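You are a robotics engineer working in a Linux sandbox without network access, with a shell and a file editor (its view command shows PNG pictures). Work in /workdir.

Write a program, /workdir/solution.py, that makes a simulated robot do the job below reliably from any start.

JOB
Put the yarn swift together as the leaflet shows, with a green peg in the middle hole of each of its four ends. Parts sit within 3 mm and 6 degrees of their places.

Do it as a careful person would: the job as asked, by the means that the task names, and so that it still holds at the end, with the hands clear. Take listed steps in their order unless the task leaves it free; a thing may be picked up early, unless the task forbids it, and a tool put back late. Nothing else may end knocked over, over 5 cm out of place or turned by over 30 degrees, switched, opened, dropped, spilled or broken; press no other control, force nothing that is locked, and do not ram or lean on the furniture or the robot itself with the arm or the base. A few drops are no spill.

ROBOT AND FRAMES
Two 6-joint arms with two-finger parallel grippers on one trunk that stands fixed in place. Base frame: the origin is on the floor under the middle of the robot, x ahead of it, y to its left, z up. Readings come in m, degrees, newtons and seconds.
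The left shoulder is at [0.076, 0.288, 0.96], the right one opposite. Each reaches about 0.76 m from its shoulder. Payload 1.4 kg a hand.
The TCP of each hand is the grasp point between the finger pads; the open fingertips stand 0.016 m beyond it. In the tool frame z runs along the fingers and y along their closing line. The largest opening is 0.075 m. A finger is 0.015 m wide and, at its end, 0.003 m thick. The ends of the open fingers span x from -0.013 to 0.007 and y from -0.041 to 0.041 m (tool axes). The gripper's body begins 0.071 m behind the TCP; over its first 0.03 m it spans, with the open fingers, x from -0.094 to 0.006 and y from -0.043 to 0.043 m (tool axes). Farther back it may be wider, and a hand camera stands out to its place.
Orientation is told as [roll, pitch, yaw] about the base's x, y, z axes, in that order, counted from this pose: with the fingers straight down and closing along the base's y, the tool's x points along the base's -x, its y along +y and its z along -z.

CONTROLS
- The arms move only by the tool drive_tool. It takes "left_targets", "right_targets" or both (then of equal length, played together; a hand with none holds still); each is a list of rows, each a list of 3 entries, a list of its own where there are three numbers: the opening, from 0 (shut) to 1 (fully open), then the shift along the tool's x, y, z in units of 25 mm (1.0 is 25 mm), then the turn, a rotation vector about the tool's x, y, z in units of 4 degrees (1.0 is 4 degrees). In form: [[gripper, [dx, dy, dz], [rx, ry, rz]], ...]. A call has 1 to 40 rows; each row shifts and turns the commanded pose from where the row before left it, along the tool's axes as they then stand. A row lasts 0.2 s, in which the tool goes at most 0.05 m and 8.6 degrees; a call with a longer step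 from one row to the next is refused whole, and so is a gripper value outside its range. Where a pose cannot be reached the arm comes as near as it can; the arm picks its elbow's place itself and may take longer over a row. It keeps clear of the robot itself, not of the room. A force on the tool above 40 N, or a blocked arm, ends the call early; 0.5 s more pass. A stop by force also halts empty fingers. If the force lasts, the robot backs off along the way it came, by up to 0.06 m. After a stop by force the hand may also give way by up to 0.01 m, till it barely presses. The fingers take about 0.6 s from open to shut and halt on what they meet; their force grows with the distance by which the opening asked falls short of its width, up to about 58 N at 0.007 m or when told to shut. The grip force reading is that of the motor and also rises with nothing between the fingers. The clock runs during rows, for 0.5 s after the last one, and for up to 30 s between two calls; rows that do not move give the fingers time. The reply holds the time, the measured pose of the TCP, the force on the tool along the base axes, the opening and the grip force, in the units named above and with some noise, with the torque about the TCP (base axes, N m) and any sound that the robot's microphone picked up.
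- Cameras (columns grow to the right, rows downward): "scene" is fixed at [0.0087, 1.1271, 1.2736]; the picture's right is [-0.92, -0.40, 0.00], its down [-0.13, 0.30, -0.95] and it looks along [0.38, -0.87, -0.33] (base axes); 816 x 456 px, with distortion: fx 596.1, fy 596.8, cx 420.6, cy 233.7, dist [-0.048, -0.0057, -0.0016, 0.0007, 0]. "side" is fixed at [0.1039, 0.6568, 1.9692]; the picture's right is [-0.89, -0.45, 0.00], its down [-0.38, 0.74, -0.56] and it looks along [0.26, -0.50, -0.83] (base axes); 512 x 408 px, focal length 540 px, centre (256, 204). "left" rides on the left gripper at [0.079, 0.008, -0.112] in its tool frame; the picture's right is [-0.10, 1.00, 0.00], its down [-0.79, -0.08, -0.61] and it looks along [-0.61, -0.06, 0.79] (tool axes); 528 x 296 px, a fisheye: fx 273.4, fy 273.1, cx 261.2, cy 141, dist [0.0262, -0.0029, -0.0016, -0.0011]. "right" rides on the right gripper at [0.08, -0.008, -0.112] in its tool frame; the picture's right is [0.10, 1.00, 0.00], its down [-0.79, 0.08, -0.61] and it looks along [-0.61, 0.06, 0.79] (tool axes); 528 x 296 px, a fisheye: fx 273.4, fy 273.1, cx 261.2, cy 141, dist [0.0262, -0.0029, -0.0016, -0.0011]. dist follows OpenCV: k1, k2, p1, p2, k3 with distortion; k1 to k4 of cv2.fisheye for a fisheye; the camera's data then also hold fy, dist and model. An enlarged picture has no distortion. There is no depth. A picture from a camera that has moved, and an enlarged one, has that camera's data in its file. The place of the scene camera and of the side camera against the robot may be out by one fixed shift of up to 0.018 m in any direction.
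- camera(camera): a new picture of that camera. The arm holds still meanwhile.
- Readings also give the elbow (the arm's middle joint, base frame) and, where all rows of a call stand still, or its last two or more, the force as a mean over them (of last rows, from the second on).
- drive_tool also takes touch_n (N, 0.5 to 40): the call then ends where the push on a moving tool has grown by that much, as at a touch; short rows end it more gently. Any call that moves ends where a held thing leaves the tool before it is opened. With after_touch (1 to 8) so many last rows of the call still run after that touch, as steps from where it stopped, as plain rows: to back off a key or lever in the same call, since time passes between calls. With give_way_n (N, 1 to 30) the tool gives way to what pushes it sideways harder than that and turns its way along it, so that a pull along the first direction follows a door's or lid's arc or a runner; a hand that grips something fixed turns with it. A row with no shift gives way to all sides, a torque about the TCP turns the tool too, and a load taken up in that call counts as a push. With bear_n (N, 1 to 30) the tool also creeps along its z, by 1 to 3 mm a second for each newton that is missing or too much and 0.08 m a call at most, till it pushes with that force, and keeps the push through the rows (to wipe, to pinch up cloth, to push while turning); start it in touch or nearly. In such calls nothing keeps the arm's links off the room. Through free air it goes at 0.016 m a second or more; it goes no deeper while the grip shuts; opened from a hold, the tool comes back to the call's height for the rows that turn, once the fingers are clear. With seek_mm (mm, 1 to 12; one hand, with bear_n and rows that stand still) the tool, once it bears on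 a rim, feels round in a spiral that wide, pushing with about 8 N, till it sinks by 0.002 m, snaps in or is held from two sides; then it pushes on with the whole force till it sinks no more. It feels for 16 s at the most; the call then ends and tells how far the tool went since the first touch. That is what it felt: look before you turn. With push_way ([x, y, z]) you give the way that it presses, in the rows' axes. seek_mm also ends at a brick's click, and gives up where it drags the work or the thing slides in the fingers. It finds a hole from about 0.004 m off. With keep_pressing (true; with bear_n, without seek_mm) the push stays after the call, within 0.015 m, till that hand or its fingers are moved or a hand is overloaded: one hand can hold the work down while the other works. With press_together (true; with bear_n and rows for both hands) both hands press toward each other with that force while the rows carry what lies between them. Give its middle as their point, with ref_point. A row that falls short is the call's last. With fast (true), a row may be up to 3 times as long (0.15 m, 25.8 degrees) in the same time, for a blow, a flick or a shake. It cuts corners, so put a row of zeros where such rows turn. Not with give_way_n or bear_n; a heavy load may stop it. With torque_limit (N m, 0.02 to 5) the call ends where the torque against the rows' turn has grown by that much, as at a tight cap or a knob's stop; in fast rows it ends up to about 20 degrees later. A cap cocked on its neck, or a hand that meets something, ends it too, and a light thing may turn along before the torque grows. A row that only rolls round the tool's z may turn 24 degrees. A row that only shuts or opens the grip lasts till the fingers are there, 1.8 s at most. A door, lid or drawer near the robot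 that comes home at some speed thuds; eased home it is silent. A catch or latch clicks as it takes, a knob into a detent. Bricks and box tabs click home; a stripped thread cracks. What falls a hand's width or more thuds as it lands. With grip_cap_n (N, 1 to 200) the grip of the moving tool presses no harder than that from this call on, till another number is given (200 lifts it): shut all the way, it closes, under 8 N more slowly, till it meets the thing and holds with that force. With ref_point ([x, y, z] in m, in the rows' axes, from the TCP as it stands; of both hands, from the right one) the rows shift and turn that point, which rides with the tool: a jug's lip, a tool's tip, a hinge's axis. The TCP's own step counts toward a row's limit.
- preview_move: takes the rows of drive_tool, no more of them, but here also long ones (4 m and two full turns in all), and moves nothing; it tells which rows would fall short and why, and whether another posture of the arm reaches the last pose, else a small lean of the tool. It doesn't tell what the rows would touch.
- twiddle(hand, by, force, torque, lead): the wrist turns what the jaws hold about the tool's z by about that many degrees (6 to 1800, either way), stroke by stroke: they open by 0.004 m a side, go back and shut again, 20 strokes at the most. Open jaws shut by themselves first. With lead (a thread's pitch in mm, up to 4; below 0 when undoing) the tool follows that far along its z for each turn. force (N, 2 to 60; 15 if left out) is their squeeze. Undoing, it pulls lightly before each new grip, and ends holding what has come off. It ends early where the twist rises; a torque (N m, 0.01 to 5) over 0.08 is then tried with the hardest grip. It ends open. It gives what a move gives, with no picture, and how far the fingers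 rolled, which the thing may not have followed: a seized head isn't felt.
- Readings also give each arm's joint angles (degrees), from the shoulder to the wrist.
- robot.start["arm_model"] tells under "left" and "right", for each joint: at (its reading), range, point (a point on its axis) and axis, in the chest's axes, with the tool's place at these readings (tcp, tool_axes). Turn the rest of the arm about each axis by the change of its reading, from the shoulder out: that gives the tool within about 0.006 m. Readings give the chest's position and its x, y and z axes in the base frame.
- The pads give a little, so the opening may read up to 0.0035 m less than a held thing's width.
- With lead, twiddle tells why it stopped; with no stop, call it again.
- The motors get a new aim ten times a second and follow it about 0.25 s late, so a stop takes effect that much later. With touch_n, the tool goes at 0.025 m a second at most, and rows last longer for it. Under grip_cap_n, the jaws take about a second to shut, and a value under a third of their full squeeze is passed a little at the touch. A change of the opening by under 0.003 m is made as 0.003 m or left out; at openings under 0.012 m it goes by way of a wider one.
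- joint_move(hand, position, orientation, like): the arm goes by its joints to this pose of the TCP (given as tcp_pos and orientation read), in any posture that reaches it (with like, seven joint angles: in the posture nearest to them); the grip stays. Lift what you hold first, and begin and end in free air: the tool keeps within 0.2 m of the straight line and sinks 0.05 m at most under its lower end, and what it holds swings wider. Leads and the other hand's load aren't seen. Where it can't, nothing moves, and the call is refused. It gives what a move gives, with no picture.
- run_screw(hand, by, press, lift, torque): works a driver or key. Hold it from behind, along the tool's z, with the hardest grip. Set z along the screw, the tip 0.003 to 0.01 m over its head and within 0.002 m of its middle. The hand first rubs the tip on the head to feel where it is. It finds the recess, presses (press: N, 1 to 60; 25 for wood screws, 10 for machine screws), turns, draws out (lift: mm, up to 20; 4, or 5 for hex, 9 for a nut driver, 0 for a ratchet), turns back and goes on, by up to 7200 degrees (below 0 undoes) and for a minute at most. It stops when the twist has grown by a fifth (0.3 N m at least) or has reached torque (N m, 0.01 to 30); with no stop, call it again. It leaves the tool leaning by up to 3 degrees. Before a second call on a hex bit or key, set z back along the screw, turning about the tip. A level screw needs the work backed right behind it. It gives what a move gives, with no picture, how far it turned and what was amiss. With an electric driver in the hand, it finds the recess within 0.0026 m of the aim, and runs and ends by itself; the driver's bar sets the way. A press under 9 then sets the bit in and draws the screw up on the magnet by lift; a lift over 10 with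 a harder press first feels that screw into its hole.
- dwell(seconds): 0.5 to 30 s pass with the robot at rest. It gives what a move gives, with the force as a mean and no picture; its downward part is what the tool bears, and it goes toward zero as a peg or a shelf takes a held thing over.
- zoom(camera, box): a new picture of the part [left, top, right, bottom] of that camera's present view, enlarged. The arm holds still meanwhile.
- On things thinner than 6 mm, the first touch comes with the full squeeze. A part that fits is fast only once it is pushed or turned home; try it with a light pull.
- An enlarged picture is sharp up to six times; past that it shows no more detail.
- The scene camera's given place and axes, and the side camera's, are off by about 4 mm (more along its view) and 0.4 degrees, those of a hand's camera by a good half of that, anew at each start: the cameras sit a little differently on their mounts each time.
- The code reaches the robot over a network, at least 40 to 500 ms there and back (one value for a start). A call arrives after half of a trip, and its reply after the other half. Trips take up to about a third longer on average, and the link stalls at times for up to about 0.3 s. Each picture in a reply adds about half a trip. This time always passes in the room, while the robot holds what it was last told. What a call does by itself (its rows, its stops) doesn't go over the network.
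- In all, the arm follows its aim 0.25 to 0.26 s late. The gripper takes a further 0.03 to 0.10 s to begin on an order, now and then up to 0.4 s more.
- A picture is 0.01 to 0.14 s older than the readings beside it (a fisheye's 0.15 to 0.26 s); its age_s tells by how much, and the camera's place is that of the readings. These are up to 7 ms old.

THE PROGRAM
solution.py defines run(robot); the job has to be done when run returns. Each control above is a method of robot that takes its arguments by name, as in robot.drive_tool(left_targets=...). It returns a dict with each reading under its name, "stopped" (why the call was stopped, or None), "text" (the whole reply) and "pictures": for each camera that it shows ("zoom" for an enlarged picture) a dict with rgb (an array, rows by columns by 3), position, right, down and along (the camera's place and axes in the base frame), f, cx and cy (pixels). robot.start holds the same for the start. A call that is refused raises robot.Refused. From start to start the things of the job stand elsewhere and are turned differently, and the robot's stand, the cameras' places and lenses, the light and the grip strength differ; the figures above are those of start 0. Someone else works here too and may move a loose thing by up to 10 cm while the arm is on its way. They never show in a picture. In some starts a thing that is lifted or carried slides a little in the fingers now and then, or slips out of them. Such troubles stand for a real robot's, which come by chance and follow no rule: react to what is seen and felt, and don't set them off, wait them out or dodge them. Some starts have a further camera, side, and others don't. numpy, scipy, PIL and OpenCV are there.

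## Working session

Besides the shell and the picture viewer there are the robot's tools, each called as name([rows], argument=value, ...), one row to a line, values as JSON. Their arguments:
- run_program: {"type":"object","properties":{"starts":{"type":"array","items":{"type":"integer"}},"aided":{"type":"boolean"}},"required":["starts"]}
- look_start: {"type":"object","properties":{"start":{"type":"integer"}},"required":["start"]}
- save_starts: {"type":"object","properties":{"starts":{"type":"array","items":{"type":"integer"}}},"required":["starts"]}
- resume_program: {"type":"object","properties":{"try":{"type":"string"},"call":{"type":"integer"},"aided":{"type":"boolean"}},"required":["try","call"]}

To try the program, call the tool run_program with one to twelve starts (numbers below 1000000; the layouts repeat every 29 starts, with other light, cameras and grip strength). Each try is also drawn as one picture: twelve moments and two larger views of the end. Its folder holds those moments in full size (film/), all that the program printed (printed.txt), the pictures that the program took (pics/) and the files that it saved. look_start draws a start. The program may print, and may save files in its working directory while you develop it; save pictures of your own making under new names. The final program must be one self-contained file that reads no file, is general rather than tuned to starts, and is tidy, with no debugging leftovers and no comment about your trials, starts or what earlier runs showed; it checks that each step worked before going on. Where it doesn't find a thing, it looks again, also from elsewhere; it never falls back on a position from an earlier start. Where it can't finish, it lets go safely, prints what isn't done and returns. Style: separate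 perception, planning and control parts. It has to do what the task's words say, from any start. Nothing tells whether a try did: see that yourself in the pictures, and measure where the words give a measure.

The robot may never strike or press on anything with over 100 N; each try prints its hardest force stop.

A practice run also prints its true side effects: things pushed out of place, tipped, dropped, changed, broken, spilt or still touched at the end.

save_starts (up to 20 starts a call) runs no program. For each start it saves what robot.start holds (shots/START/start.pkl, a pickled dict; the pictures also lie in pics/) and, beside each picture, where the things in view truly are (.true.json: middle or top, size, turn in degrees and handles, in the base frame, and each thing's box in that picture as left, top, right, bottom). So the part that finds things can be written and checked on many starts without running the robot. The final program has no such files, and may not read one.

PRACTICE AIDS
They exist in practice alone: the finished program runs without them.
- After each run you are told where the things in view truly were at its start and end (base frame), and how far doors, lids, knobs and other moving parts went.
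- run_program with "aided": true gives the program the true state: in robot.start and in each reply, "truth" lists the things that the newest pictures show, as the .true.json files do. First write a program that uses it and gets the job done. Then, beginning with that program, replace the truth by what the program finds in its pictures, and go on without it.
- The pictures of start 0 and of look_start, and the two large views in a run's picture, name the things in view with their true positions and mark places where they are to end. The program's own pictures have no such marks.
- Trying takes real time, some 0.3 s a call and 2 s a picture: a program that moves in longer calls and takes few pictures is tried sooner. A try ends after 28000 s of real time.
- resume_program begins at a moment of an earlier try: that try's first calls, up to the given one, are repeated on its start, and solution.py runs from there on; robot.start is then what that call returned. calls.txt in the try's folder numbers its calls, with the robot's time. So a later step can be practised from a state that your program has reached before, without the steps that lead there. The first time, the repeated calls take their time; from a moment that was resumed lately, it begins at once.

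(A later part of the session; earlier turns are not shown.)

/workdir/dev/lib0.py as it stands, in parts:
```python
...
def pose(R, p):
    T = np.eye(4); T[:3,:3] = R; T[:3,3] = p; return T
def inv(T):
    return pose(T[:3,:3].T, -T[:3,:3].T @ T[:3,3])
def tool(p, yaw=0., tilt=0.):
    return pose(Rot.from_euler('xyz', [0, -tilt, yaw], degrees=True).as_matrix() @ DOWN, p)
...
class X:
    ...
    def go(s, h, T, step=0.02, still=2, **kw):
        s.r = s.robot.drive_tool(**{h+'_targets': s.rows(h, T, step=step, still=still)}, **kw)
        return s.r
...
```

```bash
cd /workdir; cat src/b_perception.py
```

```text
# ======================================================================================
# Perception
# ======================================================================================

GRIPPER_GREY = 0.25     # the fingers' brightness where the table's is 1
MAP_STEP = 0.002
MAP_X, MAP_Y = np.arange(0.15, 0.95, MAP_STEP), np.arange(-0.75, 0.75, MAP_STEP)


def spread(xy, z, lean, yaw):
    """Standard deviations of a pose, from millimetres and degrees."""
    return np.r_[np.array([xy, xy, z]) / 1000, np.radians([lean, lean, yaw])]


def ramp(values, zero, one):
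    return np.clip((values - zero) / (one - zero), 0, 1)


def likeness(rgb, colour):
    """How much each white-balanced pixel looks like the colour class, from 0 to 1."""
    logs = np.log(np.maximum(rgb, 0) + 0.01)
    red, blue, light = logs[..., 0] - logs[..., 1], logs[..., 2] - logs[..., 1], rgb[..., 1]
    if colour == WOOD:
        return ramp(blue, -0.1, -0.25) * ramp(red, -0.1, 0.03) * ramp(red + 0.35 * blue, 0.2, 0.12) \
            * ramp(light, 0.2, 0.35)
    if colour == DARK:
        return ramp(red, 0.05, 0.18) * ramp(red + 0.35 * blue, 0.04, 0.11) * ramp(light, 0.8, 0.55)
    if colour == GREEN:
        return ramp(red, -0.15, -0.35) * ramp(blue, -0.03, -0.15)
    if colour == SLATE:
        return ramp(blue - red, 0.02, 0.09) * ramp(red, -0.35, -0.2) * ramp(light, 0.85, 0.68)
    grey = ramp(np.hypot(red, blue), 0.22, 0.12)
    return grey * ramp(light, 0.55, 0.9) if colour == WHITE else grey * ramp(light, 1.0, 0.5)


def camera_pose(shot):
    axes = np.array([shot["right"], shot["down"], shot["along"]]).T
    left, _, right = np.linalg.svd(axes)
    return rigid(left @ right, shot["position"])


class Picture:
    """An enlarged, distortion-free picture of a hand camera, placed in the room."""

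    def __init__(self, shot, pose, tool, opening, gains=None):
        self.pose, self.tool, self.eye = pose, tool, pose[:3, 3]
        self.focal, self.centre = shot["f"], np.array([shot["cx"], shot["cy"]]) - 0.5
        raw = cv2.GaussianBlur(shot["rgb"].astype(np.float32), (0, 0), 0.6)
        self.size = np.array(raw.shape[1::-1])
        gripper = np.zeros(raw.shape[:2], np.uint8)
        for hull in gripper_hulls(opening):
            outline = np.clip(self.project(carry(tool, hull))[0], -1e5, 1e5)
            cv2.fillConvexPoly(gripper, cv2.convexHull(outline.round().astype(np.int32)), 1)
        self.gains = self._white_balance(raw, gripper) if gains is None else gains
        self.rgb = raw * self.gains
        margin = 2 * int(0.012 * self.focal) + 1
        self.clear = 1.0 - cv2.dilate(gripper, np.ones((margin, margin), np.uint8)).astype(np.float32)

    @staticmethod
    def _white_balance(raw, gripper):
        """Gains that make the grey fingers neutral and the brightest wide grey surface 1."""
        fingers = raw[cv2.erode(gripper, np.ones((25, 25), np.uint8)) > 0]
        fingers = fingers[fingers[:, 1] <= np.percentile(fingers[:, 1], 70)]
        gains = GRIPPER_GREY / np.median(fingers, axis=0)
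        seen = (raw * gains)[(gripper == 0) & (likeness(raw * gains, WHITE) > 0.5)]
        if len(seen) > 0.1 * gripper.size:
            gains = gains / np.percentile(seen[:, 1], 70)
        return gains.astype(np.float32)

    def project(self, points):
        """Pixels and depths of points of the room."""
        local = (points - self.eye) @ self.pose[:3, :3]
        depth = local[..., 2]
        return local[..., :2] / np.maximum(depth, 0.005)[..., None] * self.focal + self.centre, depth

    def sample(self, image, pixels):
        pixels = pixels.astype(np.float32)
        return cv2.remap(image, pixels[..., 0], pixels[..., 1], cv2.INTER_LINEAR)

    def shows(self, points, border=2.0):
        pixels, depth = self.project(points)
        inside = (depth > 0.02) & np.all((pixels > border) & (pixels < self.size - 1 - border), axis=-1)
        return inside & (self.sample(self.clear, pixels[None])[0] > 0.99)

    def from_above(self, image, height):
        """The image laid on the level plane at this height, and where the plane is in view."""
        x, y = np.meshgrid(MAP_X, MAP_Y, indexing="ij")
        pixels, depth = self.project(np.stack([x, y, np.full_like(x, height)], axis=-1))
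        seen = (self.sample(self.clear, pixels) > 0.99) & (depth > 0.02)
        return self.sample(image.astype(np.float32), pixels), seen.astype(np.float32)


@dataclass
class Item:
    """A part at a pose; spread tells how far it may be from there."""
    shape: Shape
    pose: np.ndarray
    spread: np.ndarray = field(default_factory=lambda: spread(5, 0.5, 0.3, 4))
    support: float = 0.0    # the share of its visible edges that the picture bears out
    seen: int = 0           # the number of edge points in view
    covariance: np.ndarray = None

    def found(self, share=0.6):
        return self.seen >= 25 and self.support >= share


def visible_edges(picture, item, scene):
    """The item's edge samples that the picture should show, with a flag for outline edges."""
    eye = carry(inverse(item.pose), picture.eye)
    edges = item.shape.outline(eye)
    sight = unit(eye - edges["point"])
    one, other = (edges["face"] * sight).sum(axis=1), (edges["other_face"] * sight).sum(axis=1)
    outline = (one * other < 0) & ~edges["hole"]
    keep = np.where(edges["hole"], one > 0.15, outline | (np.minimum(one, other) > 0.3))
    keep &= picture.shows(carry(item.pose, edges["point"]))
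    edges, outline = edges[keep], outline[keep]
    lifted = edges["point"] + 0.0002 * (edges["face"] + edges["other_face"])
    lifted[edges["hole"]] += 0.002 * edges["face"][edges["hole"]]
    keep = np.ones(len(edges), bool)
    for body in scene:
        local = inverse(body.pose)
        keep &= ~body.shape.hides(carry(local @ item.pose, lifted), carry(local, picture.eye))
    return edges[keep], outline[keep]


def match_edges(picture, pose, edges, outline, reach):
    """For each edge sample, the best fitting image edge within reach pixels across it."""
    points, rotation = carry(pose, edges["point"]), pose[:3, :3]
    pixels = picture.project(points)[0]
    along = unit(picture.project(points + 1e-4 * edges["tangent"] @ rotation.T)[0] - pixels)
    outward = np.where(edges["hole"][:, None], edges["other_face"], edges["face"] + edges["other_face"])
    lean = picture.project(points + 1e-4 * outward @ rotation.T)[0] - pixels
    across = along[:, ::-1] * (1, -1)
    across *= np.where((across * lean).sum(axis=1) < 0, -1, 1)[:, None]
    steps = np.arange(-reach - 2, reach + 2.01, 0.5)
    track = pixels[:, None] + steps[:, None] * across[:, None]
    colours = sum(picture.sample(picture.rgb, track + side * along[:, None]) for side in (-1, 0, 1)) / 3
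    clear = picture.sample(picture.clear, track) > 0.99
    like = np.zeros(colours.shape[:2])
    for colour in set(edges["colour"]):
        like[edges["colour"] == colour] = likeness(colours[edges["colour"] == colour], colour)
    slope = np.linalg.norm(colours[:, 2:] - colours[:, :-2], axis=2)[:, 2:-2]
    light = colours.mean(axis=2)
    inner, outer = like[:, :-8], like[:, 8:]
    darker = light[:, :-8] - light[:, 8:]
    kind = np.where(outline[:, None], 1.15 - outer, 0.3)
    kind = np.where(edges["hole"][:, None], darker > 0, kind) * (inner + 0.05)
    here = slope[:, 1:-1]
    contrast = here / (0.15 + np.minimum(light[:, :-8], light[:, 8:]))
    peak = (here >= slope[:, :-2]) & (here >= slope[:, 2:]) & (contrast > 0.035) & clear[:, 4:-4]
    score = peak * np.sqrt(contrast) * kind * np.exp(-(steps[4:-4] / reach)**2)
    best, rows = score.argmax(axis=1), np.arange(len(edges))
    before, at, after = (slope[rows, best + k] for k in range(3))
    offset = steps[best + 4] + 0.25 * (before - after) / np.minimum(before - 2 * at + after, -1e-9)
    valid = (score[rows, best] > 0) & (abs(offset) < reach + 1)
    return pixels + np.where(valid, offset, 0)[:, None] * across, across, valid, inner[rows, best]


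def edge_equations(picture, points, targets, across):
    """Pixel misses, and how they change as each point moves through the room."""
    pixels, depth = picture.project(points)
    slant = (pixels - picture.centre) / picture.focal
    gradient = np.c_[across, -(across * slant).sum(axis=1)] * (picture.focal / depth)[:, None]
    return ((pixels - targets) * across).sum(axis=1), gradient @ picture.pose[:3, :3].T


def fit(picture, items, sway=spread(4, 4, 1, 1), others=(), reach=0.008):
    """Moves the items onto their edges in the picture and returns them as new items.

    Each may move by its own spread, and all together by sway, the doubt about the camera.
    Others only hide things. Reach is how far off the given poses may be.
    """
    pivot = np.mean([item.pose[:3, 3] for item in items], axis=0)
    prior = 1 / np.concatenate([sway] + [item.spread for item in items])**2
    state = np.zeros(len(prior))

    def placed():
        common = shift(*pivot) @ twist(state[:6]) @ shift(*-pivot)
        return [Item(item.shape, common @ item.pose @ twist(own), item.spread)
                for item, own in zip(items, state[6:].reshape(-1, 6))]

    def lever(pose, points, gradient):
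        return np.c_[gradient @ pose[:3, :3], np.cross(points - pose[:3, 3], gradient) @ pose[:3, :3]]

    widest = np.clip(reach * picture.focal / np.linalg.norm(pivot - picture.eye), 4, 40)
    for radius in np.round(np.r_[widest, np.geomspace(widest, 2, 6), 2]):
        current = placed()
        matches = []
        for item in current:
            edges, outline = visible_edges(picture, item, current + list(others))
            found = match_edges(picture, item.pose, edges, outline, radius) if len(edges) else None
            matches.append((edges, outline, found))
        for _ in range(3):
            normal, pull = np.diag(prior), -prior * state
            for k, (item, (edges, _, found)) in enumerate(zip(placed(), matches)):
                if found is None:
                    continue
                targets, across, valid, _ = found
                points = carry(item.pose, edges["point"])
                miss, gradient = edge_equations(picture, points, targets, across)
                rows = np.zeros((len(points), len(state)))
                rows[:, :6] = lever(shift(*pivot), points, gradient)
                rows[:, 6 * k + 6:6 * k + 12] = lever(item.pose, points, gradient)
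                scale = max(0.5, radius / 4)
                weight = valid / (1 + (miss / scale)**2)**1.5 / (4 * scale**2)
                normal, pull = normal + (rows.T * weight) @ rows, pull - rows.T @ (weight * miss)
            state = state + np.linalg.solve(normal, pull)
    result, covariance = placed(), np.linalg.inv(normal)
    for k, (item, (edges, outline, found)) in enumerate(zip(result, matches)):
        blend = np.zeros((6, len(state)))
        blend[:, :6] = np.kron(np.eye(2), item.pose[:3, :3].T)
        blend[:3, 3:6] = item.pose[:3, :3].T @ np.cross(item.pose[:3, 3] - pivot, np.eye(3))
        blend[:, 6 * k + 6:6 * k + 12] = np.eye(6)
        item.covariance = blend @ covariance @ blend.T
        if found is not None:
            item.support, item.seen = edge_support(picture, item, edges, outline, found)
    return result


def edge_support(picture, item, edges, outline, found):
    """The share of edges borne out; of a bar, that of its weaker kind: lengthwise or not."""
    targets, across, valid, colour = found
    miss = edge_equations(picture, carry(item.pose, edges["point"]), targets, across)[0]
    good = valid & (abs(miss) < 1.2) & ((colour > 0.25) | (edges["colour"] == STEEL))
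    telling = outline | edges["hole"]
    lengthwise = np.all(abs(edges["tangent"] - np.round(edges["tangent"])) < 1e-6, axis=1) \
        & (abs(edges["tangent"][:, 0 if item.shape.boxes else 2]) > 0.5)
    shares = [good[group].mean() for group in (telling & lengthwise, telling & ~lengthwise) if group.sum() >= 8]
    return (min(shares) if shares else 0.0), int(telling.sum())


def peaks(score, threshold, gap, count):
    """Map cells of the best scores, at least gap apart."""
    score, found = score.copy(), []
    while len(found) < count and score.max() > threshold:
        i, j = np.unravel_index(score.argmax(), score.shape)
        found.append((i, j))
        cv2.circle(score, (int(j), int(i)), int(gap / MAP_STEP), -1.0, -1)
    return found


def spot_slabs(picture, colour, length, width, height, count=4):
    """Level poses at which a rectangle of this colour and size may lie, best first."""
    like, seen = picture.from_above(likeness(picture.rgb, colour), height)
    evidence = cv2.resize((2 * like - 1) * seen, None, fx=0.5, fy=0.5, interpolation=cv2.INTER_AREA)
    rows, columns = evidence.shape
    side = int(np.hypot(rows, columns)) + 1
    inner = [int(size / MAP_STEP / 4) * 2 + 1 for size in (length, width)]
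    outer = [inner[0] + 10, inner[1] + 6]
    best, best_yaw = np.full(evidence.shape, -1, np.float32), np.zeros(evidence.shape)
    for yaw in range(-90, 90, 3):
        warp = cv2.getRotationMatrix2D((columns / 2, rows / 2), -yaw, 1)
        warp[:, 2] += (side / 2 - columns / 2, side / 2 - rows / 2)
        turned = cv2.warpAffine(evidence, warp, (side, side))
        core, whole = (cv2.boxFilter(turned, -1, tuple(size[::-1]), normalize=False) for size in (inner, outer))
        ring = np.prod(outer) - np.prod(inner)
        score = 0.6 * core / np.prod(inner) - 0.4 * (whole - core) / ring
        score = cv2.warpAffine(score, warp, (columns, rows), flags=cv2.INTER_LINEAR | cv2.WARP_INVERSE_MAP)
        best_yaw[score > best], best = yaw, np.maximum(score, best)
    best = cv2.resize(best, None, fx=2, fy=2, interpolation=cv2.INTER_CUBIC)
    return [level(MAP_X[i], MAP_Y[j], height, best_yaw[i // 2, j // 2])
            for i, j in peaks(best, 0.35, max(0.03, width), count)]


def spot_discs(picture, height, count=4):
    """Level poses at which a white ring with a dark hole may lie, best first."""
    light, seen = picture.from_above(np.log(picture.rgb[..., 1] + 0.05), height)
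    white = picture.from_above(likeness(picture.rgb, WHITE), height)[0]
    radius = np.hypot(*np.mgrid[-18:19, -18:19]) * MAP_STEP

    def mean(image, near, far):
        kernel = ((radius >= near) & (radius <= far)).astype(np.float32)
        return cv2.filter2D(image, -1, kernel / kernel.sum())

    face = mean(light, 0.009, 0.019)
    blotchy = np.sqrt(np.maximum(mean(light**2, 0.009, 0.019) - face**2, 0))
    score = np.minimum(face - mean(light, 0, 0.003), 0.5) + np.minimum(face - mean(light, 0.027, 0.034), 0.3)
    score = (score - 3 * blotchy) * (mean(white * seen, 0.009, 0.019) > 0.8) * seen
    return [level(MAP_X[i], MAP_Y[j], height) for i, j in peaks(score, 0.12, 0.03, count)]


def spot_pegs(picture, height, count=6):
    """Poses at which a peg may stand with its shoulder at this height, best first."""
    green = likeness(picture.rgb, GREEN)

    def layer(z):
        like, seen = picture.from_above(green, height + z)
        return cv2.blur((2 * like - 1) * seen, (5, 5))

    body = np.mean([layer(z) for z in np.linspace(0.005, PEG_LENGTH - 0.005, 6)], axis=0)
    ends = np.mean([layer(z) for z in (-0.022, -0.014, PEG_LENGTH + 0.014)], axis=0)
    return [level(MAP_X[i], MAP_Y[j], height) for i, j in peaks(0.7 * body - 0.3 * ends, 0.55, 0.04, count)]
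```

```bash
cd /workdir; cat dev/common.py dev/lib0.py dev/e3.py dev/t5.py dev/mont.py summ.py
```

```text
import sys, pickle, time, glob, os
sys.path.insert(0,'/workdir/dev')
from mont import mont
for _f in sorted(glob.glob('/workdir/src/[a-z]_*.py')):
    exec(compile(open(_f).read(), _f, 'exec'))
np.set_printoptions(precision=2, suppress=True, linewidth=170)
def rpose(r,h): return rigid(Rotation.from_euler('xyz', r[h+'_orientation'], degrees=True).as_matrix() @ FINGERS_DOWN, r[h+'_tcp_pos'])
def overlay(pic, items, others=(), S=1.5, gain=170):
    im=cv2.resize(np.clip(pic.rgb[...,::-1]*gain,0,255).astype(np.uint8),None,fx=S,fy=S,interpolation=cv2.INTER_CUBIC)
    for k,it in enumerate(items):
        e,o=visible_edges(pic,it,list(items)+list(others))
        if not len(e): continue
        f=match_edges(pic,it.pose,e,o,2.0); P=carry(it.pose,e['point']); miss=edge_equations(pic,P,f[0],f[1])[0]
        for u,g in zip(pic.project(P)[0],f[2]&(abs(miss)<1.2)):
            cv2.circle(im,tuple(((u+0.5)*S-0.5).round().astype(int)),1,(255,255,0) if g else (0,0,255),-1)
        cv2.putText(im,'%.2f/%d'%(it.support,it.seen),(5,40+18*k),0,0.5,(0,255,255),1)
    return im
import pickle, time
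import numpy as np, cv2
from scipy.spatial.transform import Rotation as Rot
np.set_printoptions(precision=4, suppress=True, linewidth=160)
DOWN = np.diag([-1., 1., -1.])
def pose(R, p):
    T = np.eye(4); T[:3,:3] = R; T[:3,3] = p; return T
def inv(T):
    return pose(T[:3,:3].T, -T[:3,:3].T @ T[:3,3])
def tool(p, yaw=0., tilt=0.):
    return pose(Rot.from_euler('xyz', [0, -tilt, yaw], degrees=True).as_matrix() @ DOWN, p)
def read_pose(r, h):
    return pose(Rot.from_euler('xyz', r[h+'_orientation'], degrees=True).as_matrix() @ DOWN, r[h+'_tcp_pos'])
class X:
    def __init__(s, robot):
        s.robot = robot; s.r = robot.start; s.grip = {'left':1., 'right':1.}; s.log = []
    def T(s, h): return read_pose(s.r, h)
    def show(s, tag, h):
        r = s.r
        print(tag, 't', r.get('time_s'), r.get('stopped'), r[h+'_tcp_pos'], r[h+'_orientation'], 'F', r[h+'_force'], 'w', r[h+'_gripper_width'], r[h+'_grasp_force'], r[h+'_joint angles'])
    def rows(s, h, T, step=0.02, ang=5., still=2):
        A = s.T(h); D = inv(A) @ T
        rv = Rot.from_matrix(D[:3,:3]).as_rotvec()
        n = int(np.clip(np.ceil(max(np.linalg.norm(D[:3,3])/step, np.degrees(np.linalg.norm(rv))/ang)), 1, 40-still))
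        out = []
        for k in range(n):
            Rk = Rot.from_rotvec(rv*k/n).as_matrix()
            out.append([s.grip[h], (Rk.T @ D[:3,3]/n/0.025).tolist(), (np.degrees(rv)/n/4).tolist()])
        return out + [[s.grip[h],[0,0,0],[0,0,0]]]*still
    def go(s, h, T, step=0.02, still=2, **kw):
        s.r = s.robot.drive_tool(**{h+'_targets': s.rows(h, T, step=step, still=still)}, **kw)
        return s.r
    def jaw(s, h, g, n=4, **kw):
        s.grip[h] = g
        s.r = s.robot.drive_tool(**{h+'_targets': [[g,[0,0,0],[0,0,0]]]*n}, **kw)
        s.show('jaw', h); return s.r
    def pic(s, cam, box=None, tag=''):
        r = s.robot.camera(camera=cam) if box is None else s.robot.zoom(camera=cam, box=[int(b) for b in box])
        p = r['pictures'][cam if box is None else 'zoom']
        s.log.append(dict(cam=cam, box=box, tag=tag, pic=p, read={k:v for k,v in s.r.items() if k not in ('pictures','text','arm_model')}, truth=r.get('truth')))
        return p
    def save(s):
        pickle.dump(dict(log=s.log, start={k:v for k,v in s.robot.start.items()}), open('log.pkl','wb'))
    def true(s, name):
        return [t for t in s.robot.start['truth'] if t['name']==name]
def project(p, P):
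    R = np.array([p['right'], p['down'], p['along']]); c = (np.atleast_2d(P) - p['position']) @ R.T
    xy = c[:,:2]/c[:,2:]
    if p.get('model') == 'fisheye':
        r = np.linalg.norm(xy,axis=1); t = np.arctan2(np.linalg.norm(c[:,:2],axis=1), c[:,2]); k = p['dist']
        td = t*(1+k[0]*t**2+k[1]*t**4+k[2]*t**6+k[3]*t**8)
        xy = c[:,:2]/np.linalg.norm(c[:,:2],axis=1)[:,None]*td[:,None]
    elif p.get('model') == 'radial':
        k = p['dist']; r2 = (xy**2).sum(1, keepdims=True); xy = xy*(1+k[0]*r2+k[1]*r2**2)
    return xy*[p['f'], p.get('fy', p['f'])] + [p['cx'], p['cy']]
def boxat(p, P, half):
    u = project(p, P)[0]; H, W = p['rgb'].shape[:2]
    return [max(0,u[0]-half), max(0,u[1]-half), min(W,u[0]+half), min(H,u[1]+half)]
def run(robot):
    x = X(robot)
    rng=np.random.default_rng(1)
    c=np.array(x.true('swift bar board')[0]['centre'])
    h='left'
    x.go('right', tool([0.25,-0.42,1.02], 0, 0))
    for dx,dy,z,yaw,tilt in [(-.14,0,1.02,0,0),(-.14,-.15,1.0,20,10),(-.14,.15,1.0,-20,10),(-.05,.12,0.97,-70,10),(-.05,-.12,0.97,70,10),(-.05,-.2,0.93,70,25),
                             (-.10,0,0.93,0,25),(-.05,0,0.86,0,10),(-.03,.05,0.87,-45,20),(-.03,-.05,0.87,45,20),(-.2,0,0.9,0,30),(-.14,0,1.02,0,0)]:
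        p=c+[dx,dy,0]; p[2]=z
        x.go(h, tool(p,yaw,tilt)); x.pic(h,[70,0,458,296])
    c=np.array(x.true('swift peg board')[0]['centre'])
    x.go('left', tool([0.25,0.42,1.02], 0, 0))
    h='right'
    for dx,dy,z,yaw,tilt in [(-.14,0,1.02,0,0),(-.14,-.12,1.0,20,10),(-.14,.15,1.0,-20,10),(-.05,.12,0.97,-70,10),(-.05,.2,0.95,-70,25),
                             (-.10,0,0.95,0,25),(-.05,0,0.92,0,10),(-.03,.05,0.92,-45,20),(-.03,-.05,0.92,45,20),(-.14,0,1.02,0,0)]:
        p=c+[dx,dy,0]; p[2]=z
        x.go(h, tool(p,yaw,tilt)); x.pic(h,[70,0,458,296])
    x.save()
from common import *
out={}
def model(h,T,x):
    q=joints_of(h,T)[0]; return forward(h,q+x[:6])@shift(*x[6:9]/1000)
def solve(h,rows,W,sag=False):
    def res(x):
        G=W@twist(np.r_[x[9:11]/1000,0,0,0,np.radians(x[11])])@inverse(W); r=[]
        for T,Tt in rows:
            xx=x.copy()
            if sag:
                q=np.radians(joints_of(h,T)[0]); xx[1]+=x[12]*np.sin(q[1]); xx[2]+=x[13]*np.sin(q[1]+q[2]); xx[3]+=x[14]*np.sin(q[1]+q[2]+q[3])
            d=untwist(inverse(G@Tt)@model(h,T,xx)); r.append(np.r_[d[:3]*1000/1.0,np.degrees(d[3:])/0.2])
        return np.r_[np.concatenate(r),x[:6]/4,x[6:9]/2,x[9:11]/0.4,x[11]/0.4,x[12:]/2]
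    r=least_squares(res,np.zeros(15),loss='soft_l1'); return r.x,res(r.x)[:6*len(rows)].reshape(-1,6)*[1,1,1,.2,.2,.2]
for s in (2,10,12):
    D=pickle.load(open(f'runs/007_start{s}/log.pkl','rb')); tr=D['start']['truth']
    for h,name in (('left','swift bar board'),('right','swift peg board')):
        t=[t for t in tr if t['name']==name][0]; W=level(*t['centre'][:2],TABLE+0.006,t['yaw']+90)
        x=np.zeros(15); rows=[]; gains=None; mounts=[]
        for k,l in enumerate([l for l in D['log'] if l['cam']==h]):
            T=rpose(l['read'],h); cam=camera_pose(l['pic']); mount=inverse(T)@cam; B=model(h,T,x); mounts.append(mount[:3,3]*1000)
            pic=Picture(l['pic'],B@mount,B,0.075,gains); gains=pic.gains
            if h=='left':
                parts=[Item(S,W@shift(0,y,0.017),spread(0.3,0.2,0.1,0.1)) for S,y in ((FOOT,-0.08),(LOWER_ARM,0),(UPPER_ARM_BAR,0.08))]
            else:
                parts=[Item(PEG,level(*t['centre'][:2],TABLE+SOCKET_TOP),spread(0.7,0.2,0.5,0.01)) for t in tr if 'yarn peg' in t['name']]
            items=[Item(BOARD,W,spread(.01,.01,.01,.01))]+parts
            M=np.eye(4)
            if k==0: r=fit(pic,items[:1],spread(20,20,4,4),others=parts,reach=0.04); M=r[0].pose@inverse(W)
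            r=fit(pic,[Item(i.shape,M@i.pose,i.spread) for i in items],spread(20,20,4,4),reach=0.012)
            if np.mean([i.support for i in r])>0.6: rows.append((T,W@inverse(r[0].pose)@B)); x,_=solve(h,rows,W)
        print(s,h,len(rows),'mount',np.mean(mounts,0),np.std(mounts,0))
        for sag in (False,True):
            x,res=solve(h,rows,W,sag); print('  x',x,'rms',np.sqrt((res**2).mean(0)))
        if s==12 and h=='left': print(res)
import cv2, numpy as np, sys
def mont(files, out, cols, w=None, labels=None):
    ims=[cv2.imread(f) if isinstance(f,str) else f for f in files]
    if w: ims=[cv2.resize(i,(w,int(i.shape[0]*w/i.shape[1])),interpolation=cv2.INTER_AREA if w<i.shape[1] else cv2.INTER_CUBIC) for i in ims]
    H=max(i.shape[0] for i in ims); W=max(i.shape[1] for i in ims)
    rows=(len(ims)+cols-1)//cols
    M=np.zeros((rows*H,cols*W,3),np.uint8)
    for k,i in enumerate(ims):
        r,c=divmod(k,cols); M[r*H:r*H+i.shape[0],c*W:c*W+i.shape[1]]=i
        if labels: cv2.putText(M,str(labels[k]),(c*W+4,r*H+16),0,0.5,(0,255,255),1)
    cv2.imwrite(out,M)
if __name__=='__main__':
    out=sys.argv[1]; cols=int(sys.argv[2]); w=int(sys.argv[3]); fs=sys.argv[4:]
    mont(fs,out,cols,w or None,labels=[f.split('/')[-1][:-4] if len(set(x.split('/')[-1] for x in fs))==len(fs) else f.split('/')[1] for f in fs])
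import pickle, json, glob, sys
import numpy as np
for s in range(19):
    st = pickle.load(open(f'shots/{s}/start.pkl','rb'))
    seen = {}
    for f in glob.glob(f'shots/{s}/pics/*.true.json'):
        d = json.load(open(f))
        if isinstance(d, dict): d = d.get('things', d)
        for t in d:
            seen[(t['name'], tuple(t['centre']))] = t
    print('== start', s, list(st['pictures']), 'L', st['left_tcp_pos'], 'R', st['right_tcp_pos'], 'chest', st['chest position'], 'scene', st['pictures']['scene']['position'], st['pictures']['scene']['rgb'].shape, st['pictures']['scene']['f'])
    for k, t in sorted(seen.items()):
        print('   ', t['name'], t['centre'], t.get('size'), t.get('yaw'), t.get('tilt'))
```

View /workdir/start0/pics/000_side.png

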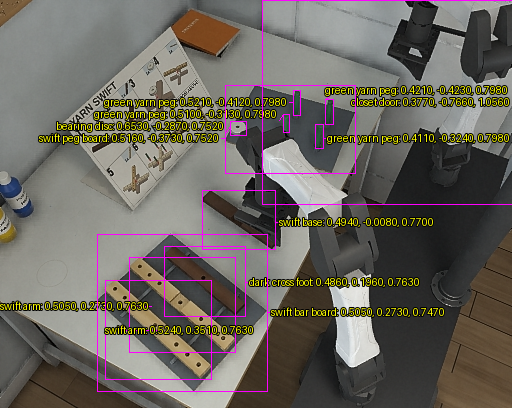

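```bash
cd /workdir; python3 summ.py | grep -v -E "peg [0-9]|socket" | cut -c1-170 | head -60; ls runs/007_start2/pics | head -40; python3 - <<'E'
import pickle
D=pickle.load(open('runs/007_start2/log.pkl','rb'))
for t in D['start']['truth']: print(t)
print(D['start'].keys())
E
```

```text
== start 0 ['scene', 'right', 'left', 'side'] L [0.324, 0.0792, 0.9622] R [0.2147, -0.5049, 0.994] chest [0.0001, 0.0001, 0.9601] scene [0.0087 1.1271 1.2736] (456, 816, 
    bearing disc [0.653, -0.287, 0.752] [0.048, 0.048, 0.012] -36.0 0
    closet door [0.377, -0.766, 1.056] None None None
    dark cross foot [0.486, 0.196, 0.763] [0.24, 0.034, 0.018] -14.0 180
    green yarn peg [0.411, -0.324, 0.798] [0.016, 0.016, 0.102] -84.0 0
    green yarn peg [0.421, -0.423, 0.798] [0.016, 0.016, 0.102] -84.0 0
    green yarn peg [0.51, -0.313, 0.798] [0.016, 0.016, 0.102] -84.0 0
    green yarn peg [0.521, -0.412, 0.798] [0.016, 0.016, 0.102] -84.0 0
    swift arm [0.505, 0.273, 0.763] [0.32, 0.034, 0.018] -14.0 0
    swift arm [0.524, 0.351, 0.763] [0.32, 0.034, 0.018] -14.0 180
    swift bar board [0.505, 0.273, 0.747] [0.25, 0.33, 0.014] -104.0 0
    swift base [0.494, -0.008, 0.77] [0.24, 0.034, 0.06] -12.0 0
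    swift peg board [0.516, -0.373, 0.752] [0.25, 0.33, 0.024] -84.0 0
== start 1 ['scene', 'right', 'left', 'side'] L [0.297, 0.4016, 0.9604] R [0.3699, -0.2881, 0.9611] chest [0.0001, 0.0002, 0.9599] scene [0.5632 0.8536 1.2404] (456, 816,
    bearing disc [0.55, -0.354, 0.752] [0.048, 0.048, 0.012] -74.0 0
    closet door [0.327, -0.716, 1.056] None None None
    dark cross foot [0.459, 0.229, 0.763] [0.24, 0.034, 0.018] 2.0 180
    green yarn peg [0.34, -0.33, 0.798] [0.016, 0.016, 0.102] -98.0 0
    green yarn peg [0.354, -0.231, 0.798] [0.016, 0.016, 0.102] -98.0 0
    green yarn peg [0.439, -0.344, 0.798] [0.016, 0.016, 0.102] -98.0 0
    green yarn peg [0.453, -0.245, 0.798] [0.016, 0.016, 0.102] -98.0 0
    swift arm [0.453, 0.388, 0.763] [0.32, 0.034, 0.018] 2.0 180
    swift arm [0.539, 0.32, 0.763] [0.32, 0.034, 0.018] 6.0 0
    swift bar board [0.456, 0.309, 0.747] [0.25, 0.33, 0.014] -88.0 0
    swift base [0.441, -0.059, 0.77] [0.24, 0.034, 0.06] 149.0 0
    swift peg board [0.444, -0.305, 0.752] [0.25, 0.33, 0.024] -98.0 0
== start 2 ['scene', 'right', 'left', 'side'] L [0.3094, 0.1237, 0.9615] R [0.261, -0.4653, 1.0163] chest [-0.0001, -0.0001, 0.9601] scene [0.1096 1.2758 1.1961] (456, 81
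    bearing disc [0.57, -0.18, 0.752] [0.048, 0.048, 0.012] 65.0 0
    closet door [0.377, -0.616, 1.056] None None None
    dark cross foot [0.491, 0.337, 0.763] [0.24, 0.034, 0.018] 1.0 180
    green yarn peg [0.4, -0.23, 0.798] [0.016, 0.016, 0.102] -91.0 0
    green yarn peg [0.402, -0.13, 0.798] [0.016, 0.016, 0.102] -91.0 0
    green yarn peg [0.5, -0.232, 0.798] [0.016, 0.016, 0.102] -91.0 0
    green yarn peg [0.502, -0.132, 0.798] [0.016, 0.016, 0.102] -91.0 0
    swift arm [0.488, 0.497, 0.763] [0.32, 0.034, 0.018] 1.0 180
    swift arm [0.49, 0.417, 0.763] [0.32, 0.034, 0.018] 1.0 0
    swift bar board [0.49, 0.417, 0.747] [0.25, 0.33, 0.014] -89.0 0
    swift base [0.541, 0.052, 0.77] [0.24, 0.034, 0.06] 13.0 0
    swift peg board [0.501, -0.192, 0.752] [0.25, 0.33, 0.024] -91.0 0
== start 3 ['scene', 'right', 'left', 'side'] L [0.2597, 0.4679, 1.0228] R [0.2658, -0.461, 0.96] chest [-0.0, -0.0, 0.9601] scene [-0.4977 -0.7865  1.238 ] (456, 816, 3)
    bearing disc [0.647, -0.143, 0.752] [0.048, 0.048, 0.012] -78.0 0
    closet door [0.377, -0.666, 1.056] None None None
    dark cross foot [0.529, 0.28, 0.763] [0.24, 0.034, 0.018] 5.0 180
    green yarn peg [0.406, -0.197, 0.798] [0.016, 0.016, 0.102] -80.0 0
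    green yarn peg [0.423, -0.295, 0.798] [0.016, 0.016, 0.102] -80.0 0
    green yarn peg [0.505, -0.18, 0.798] [0.016, 0.016, 0.102] -80.0 0
    green yarn peg [0.522, -0.278, 0.798] [0.016, 0.016, 0.102] -80.0 0
    swift arm [0.514, 0.44, 0.763] [0.32, 0.034, 0.018] 5.0 180
    swift arm [0.522, 0.36, 0.763] [0.32, 0.034, 0.018] 5.0 0
    swift bar board [0.522, 0.36, 0.747] [0.25, 0.33, 0.014] -85.0 0
    swift base [0.546, 0.168, 0.77] [0.24, 0.034, 0.06] 5.0 0
    swift peg board [0.515, -0.239, 0.752] [0.25, 0.33, 0.024] -80.0 0
== start 4 ['scene', 'right', 'left', 'side'] L [0.2856, 0.4252, 0.959] R [0.2311, -0.4975, 0.9614] chest [0.0, 0.0, 0.9599] scene [0.7255 0.874  1.2434] (456, 816, 3) 48
    bearing disc [0.692, -0.359, 0.752] [0.048, 0.048, 0.012] -99.0 0
    closet door [0.427, -0.716, 1.056] None None None
    dark cross foot [0.581, 0.25, 0.763] [0.24, 0.034, 0.018] 6.0 180
    green yarn peg [0.448, -0.261, 0.798] [0.016, 0.016, 0.102] -89.0 0
    green yarn peg [0.45, -0.361, 0.798] [0.016, 0.016, 0.102] -89.0 0
    green yarn peg [0.548, -0.26, 0.798] [0.016, 0.016, 0.102] -89.0 0
    green yarn peg [0.55, -0.36, 0.798] [0.016, 0.016, 0.102] -89.0 0
000_left.json
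000_left.png
000_right.json
000_right.png
000_scene.json
000_scene.png
000_side.json
000_side.png
004_zoom.json
004_zoom.png
006_zoom.json
006_zoom.png
009_zoom.json
009_zoom.png
011_zoom.json
011_zoom.png
014_zoom.json
014_zoom.png
016_zoom.json
016_zoom.png
019_zoom.json
019_zoom.png
021_zoom.json
021_zoom.png
024_zoom.json
024_zoom.png
026_zoom.json
026_zoom.png
029_zoom.json
029_zoom.png
032_zoom.json
032_zoom.png
036_zoom.json
036_zoom.png
038_zoom.json
038_zoom.png
041_zoom.json
041_zoom.png
043_zoom.json
043_zoom.png
{'name': 'swift base', 'centre': [0.541, 0.052, 0.77], 'size': [0.24, 0.034, 0.06], 'yaw': 13.0, 'tilt': 0, 'foot_top_z': [0.74, 0.8]}
{'name': 'dark cross foot', 'centre': [0.491, 0.337, 0.763], 'size': [0.24, 0.034, 0.018], 'yaw': 1.0, 'tilt': 180, 'foot_top_z': [0.754, 0.772]}
{'name': 'bearing disc', 'centre': [0.57, -0.18, 0.752], 'size': [0.048, 0.048, 0.012], 'yaw': 65.0, 'tilt': 0, 'foot_top_z': [0.746, 0.758]}
{'name': 'swift arm', 'centre': [0.49, 0.417, 0.763], 'size': [0.32, 0.034, 0.018], 'yaw': 1.0, 'tilt': 0, 'foot_top_z': [0.754, 0.772]}
{'name': 'swift arm', 'centre': [0.488, 0.497, 0.763], 'size': [0.32, 0.034, 0.018], 'yaw': 1.0, 'tilt': 180, 'foot_top_z': [0.754, 0.772]}
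{'name': 'green yarn peg', 'centre': [0.402, -0.13, 0.798], 'size': [0.016, 0.016, 0.102], 'yaw': -91.0, 'tilt': 0, 'foot_top_z': [0.747, 0.849]}
{'name': 'green yarn peg', 'centre': [0.4, -0.23, 0.798], 'size': [0.016, 0.016, 0.102], 'yaw': -91.0, 'tilt': 0, 'foot_top_z': [0.747, 0.849]}
{'name': 'green yarn peg', 'centre': [0.502, -0.132, 0.798], 'size': [0.016, 0.016, 0.102], 'yaw': -91.0, 'tilt': 0, 'foot_top_z': [0.747, 0.849]}
{'name': 'green yarn peg', 'centre': [0.5, -0.232, 0.798], 'size': [0.016, 0.016, 0.102], 'yaw': -91.0, 'tilt': 0, 'foot_top_z': [0.747, 0.849]}
{'name': 'closet door', 'centre': [0.377, -0.616, 1.056], 'handles': [[0.01, -0.574, 1.0]], 'moves': 'slides', 'axis': [1.0, 0.0, 0.0], 'now': 0.88, 'shut_open': [0.0, 0.88]}
{'name': 'swift bar board', 'centre': [0.49, 0.417, 0.747], 'size': [0.25, 0.33, 0.014], 'yaw': -89.0, 'tilt': 0, 'foot_top_z': [0.74, 0.754]}
{'name': 'swift peg board', 'centre': [0.501, -0.192, 0.752], 'size': [0.25, 0.33, 0.024], 'yaw': -91.0, 'tilt': 0, 'foot_top_z': [0.74, 0.764]}
dict_keys(['stopped', 'text', 'time_s', 'left_tcp_pos', 'left_orientation', 'left_force', 'left_wrist_torque', 'left_gripper_width', 'left_grasp_force', 'left_joint angles', 'left_elbow', 'right_tcp_pos', 'right_orientation', 'right_force', 'right_wrist_torque', 'right_gripper_width', 'right_grasp_force', 'right_joint angles', 'right_elbow', 'chest position', 'chest axes', 'truth', 'pictures', 'arm_model'])
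```

```bash
cd /workdir; cat > dev/e4.py <<'E'
def run(robot):
    x = X(robot); h='left'; rec=[]
    x.go('right', tool([0.22,-0.40,1.0], 0, 0))
    aim=[x.T(h)]
    def send(Ds, tag, still=1, **kw):
        rows=[]
        for D in Ds:
            rows.append([x.grip[h], (D[:3,3]/0.025).tolist(), (np.degrees(Rot.from_matrix(D[:3,:3]).as_rotvec())/4).tolist()]); aim[0]=aim[0]@D
        rows+= [[x.grip[h],[0,0,0],[0,0,0]]]*still
        t=time.time(); x.r=robot.drive_tool(**{h+'_targets':rows}, **kw)
        rec.append((tag,aim[0].copy(),x.T(h),x.r[h+'_force'],x.r['time_s'],x.r['stopped'],x.r['text']))
    def to(T,tag,n=1,**kw):
        A=aim[0]; rv=Rot.from_matrix(A[:3,:3].T@T[:3,:3]).as_rotvec()
        P=[pose(A[:3,:3]@Rot.from_rotvec(rv*k/n).as_matrix(), A[:3,3]+(T[:3,3]-A[:3,3])*k/n) for k in range(n+1)]
        send([inv(a)@b for a,b in zip(P,P[1:])],tag,**kw)
    def by(v,tag,n=1,**kw):
        T=aim[0].copy(); T[:3,3]+=np.array(v)/1000; to(T,tag,n,**kw)
    to(tool([0.40,0.07,0.88],-20,20),'go',12)
    for k in range(3): send([],'still',still=3)
    for ax in range(3):
        for s,n in ((1,5),(-1,9),(1,4)):
            for k in range(n): by(np.eye(3)[ax]*s*1.0,'xyz'[ax])
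    # dither
    for rep,v in enumerate(([10,0,0],[-10,0,0],[0,10,0],[0,-10,0],[0,0,10],[0,0,-10])):
        by(v,'step')
        A=aim[0].copy(); P=[A]
        for a in (1,-0.7,0.45,-0.25,0.1,0):
            P.append(pose(A[:3,:3],A[:3,3]+a*np.array([0.003,0.003,0.003])))
        send([inv(a)@b for a,b in zip(P,P[1:])],'dither')
    x.grip[h]=0.0
    to(tool([0.36,0.08,0.79],-20,20),'go',8)
    for k in range(20): by([0,0,-3],'down')
    by([0,0,60],'up',4)
    by([0,0,-60],'touch',20,touch_n=4)
    send([],'still',still=3)
    by([0,0,10],'up',2)
    by([0,0,10],'up',2)
    by([0,0,40],'up',2)
    pickle.dump(rec,open('rec.pkl','wb'))
E
cat dev/lib0.py dev/e4.py > solution.py
```

```text
(no output)
```

run_program(starts=[0], aided=true)

```text
start 0: the program crashed; ended at 46 s after 39 calls; force stops 0; side effects: none; picture: runs/008_start0/film.png
truly, at the start (base frame, m): swift base middle [0.494, -0.008, 0.77], turned -12.0 degrees; dark cross foot middle [0.486, 0.196, 0.763], turned -14.0 degrees; bearing disc middle [0.653, -0.287, 0.752], turned -36.0 degrees; swift arm middle [0.505, 0.273, 0.763], turned -14.0 degrees; swift arm middle [0.524, 0.351, 0.763], turned -14.0 degrees; green yarn peg middle [0.411, -0.324, 0.798], turned -84.0 degrees; green yarn peg middle [0.421, -0.423, 0.798], turned -84.0 degrees; green yarn peg middle [0.51, -0.313, 0.798], turned -84.0 degrees; green yarn peg middle [0.521, -0.412, 0.798], turned -84.0 degrees; closet door middle [0.377, -0.766, 1.056], slid to 0.88 (shut 0.0, open 0.88); swift bar board middle [0.505, 0.273, 0.747], turned -104.0 degrees; swift peg board middle [0.516, -0.373, 0.752], turned -84.0 degrees
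truly, at the end (base frame, m): swift base middle [0.494, -0.008, 0.77], turned -12.0 degrees; dark cross foot middle [0.486, 0.196, 0.763], turned -14.0 degrees; bearing disc middle [0.653, -0.287, 0.752], turned -36.0 degrees; swift arm middle [0.505, 0.273, 0.763], turned -14.0 degrees; swift arm middle [0.524, 0.351, 0.763], turned -14.0 degrees; green yarn peg middle [0.411, -0.324, 0.798], turned -84.0 degrees; green yarn peg middle [0.421, -0.423, 0.798], turned -84.0 degrees; green yarn peg middle [0.51, -0.313, 0.798], turned -84.0 degrees; green yarn peg middle [0.521, -0.412, 0.798], turned -84.0 degrees; swift bar board middle [0.505, 0.273, 0.747], turned -104.0 degrees; swift peg board middle [0.516, -0.373, 0.752], turned -84.0 degrees; closet door middle [0.377, -0.766, 1.056], slid to 0.88 (shut 0.0, open 0.88)
truly, parts that move: closet door slides from 0 (shut) to 880 (open) mm: 880 at the start, 880 to 880 on the way, 880 at the end
Traceback (most recent call last):
  File "solution.py", line 80, in run
    for k in range(n): by(np.eye(3)[ax]*s*1.0,'xyz'[ax])
                       ~~^^^^^^^^^^^^^^^^^^^^^^^^^^^^^^^
  File "solution.py", line 75, in by
    T=aim[0].copy(); T[:3,3]+=np.array(v)/1000; to(T,tag,n,**kw)
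                                                ~~^^^^^^^^^^^^^^
  File "solution.py", line 71, in to
    A=aim[0]; rv=Rot.from_matrix(A[:3,:3].T@T[:3,:3]).as_rotvec()
                 ~~~~~~~~~~~~~~~^^^^^^^^^^^^^^^^^^^^^
  File "scipy/spatial/transform/_rotation.pyx", line 1143, in scipy.spatial.transform._rotation.Rotation.from_matrix
ValueError: Non-positive determinant (left-handed or null coordinate frame) in rotation matrix 0: [[ 3.1437 -1.0936 -1.1719]
 [-1.0936  0.3804  0.4077]
 [-1.1719  0.4077  0.4369]].
```

```bash
cd /workdir; sed -i 's|aim\[0\]=aim\[0\]@D$|aim[0]=aim[0]@D; aim[0][:3,:3]=Rot.from_matrix(aim[0][:3,:3]).as_matrix()|' dev/e4.py; cat dev/lib0.py dev/e4.py > solution.py
```

```text
(no output)
```

run_program(starts=[0], aided=true)

```text
start 0: the program ran to its end; ended at 121 s after 98 calls; force stops 0; side effects: none; picture: runs/009_start0/film.png
truly, at the start (base frame, m): swift base middle [0.494, -0.008, 0.77], turned -12.0 degrees; dark cross foot middle [0.486, 0.196, 0.763], turned -14.0 degrees; bearing disc middle [0.653, -0.287, 0.752], turned -36.0 degrees; swift arm middle [0.505, 0.273, 0.763], turned -14.0 degrees; swift arm middle [0.524, 0.351, 0.763], turned -14.0 degrees; green yarn peg middle [0.411, -0.324, 0.798], turned -84.0 degrees; green yarn peg middle [0.421, -0.423, 0.798], turned -84.0 degrees; green yarn peg middle [0.51, -0.313, 0.798], turned -84.0 degrees; green yarn peg middle [0.521, -0.412, 0.798], turned -84.0 degrees; closet door middle [0.377, -0.766, 1.056], slid to 0.88 (shut 0.0, open 0.88); swift bar board middle [0.505, 0.273, 0.747], turned -104.0 degrees; swift peg board middle [0.516, -0.373, 0.752], turned -84.0 degrees
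truly, at the end (base frame, m): swift base middle [0.494, -0.008, 0.77], turned -12.0 degrees; dark cross foot middle [0.486, 0.196, 0.763], turned -14.0 degrees; bearing disc middle [0.653, -0.287, 0.752], turned -36.0 degrees; swift arm middle [0.505, 0.273, 0.763], turned -14.0 degrees; swift arm middle [0.524, 0.351, 0.763], turned -14.0 degrees; green yarn peg middle [0.411, -0.324, 0.798], turned -84.0 degrees; green yarn peg middle [0.421, -0.423, 0.798], turned -84.0 degrees; green yarn peg middle [0.51, -0.313, 0.798], turned -84.0 degrees; green yarn peg middle [0.521, -0.412, 0.798], turned -84.0 degrees; swift bar board middle [0.505, 0.273, 0.747], turned -104.0 degrees; swift peg board middle [0.516, -0.373, 0.752], turned -84.0 degrees; closet door middle [0.377, -0.766, 1.056], slid to 0.88 (shut 0.0, open 0.88); descant parts board middle [0.625, 0.277, 0.514], turned -90.0 degrees
truly, parts that move: closet door slides from 0 (shut) to 880 (open) mm: 880 at the start, 880 to 880 on the way, 880 at the end
```

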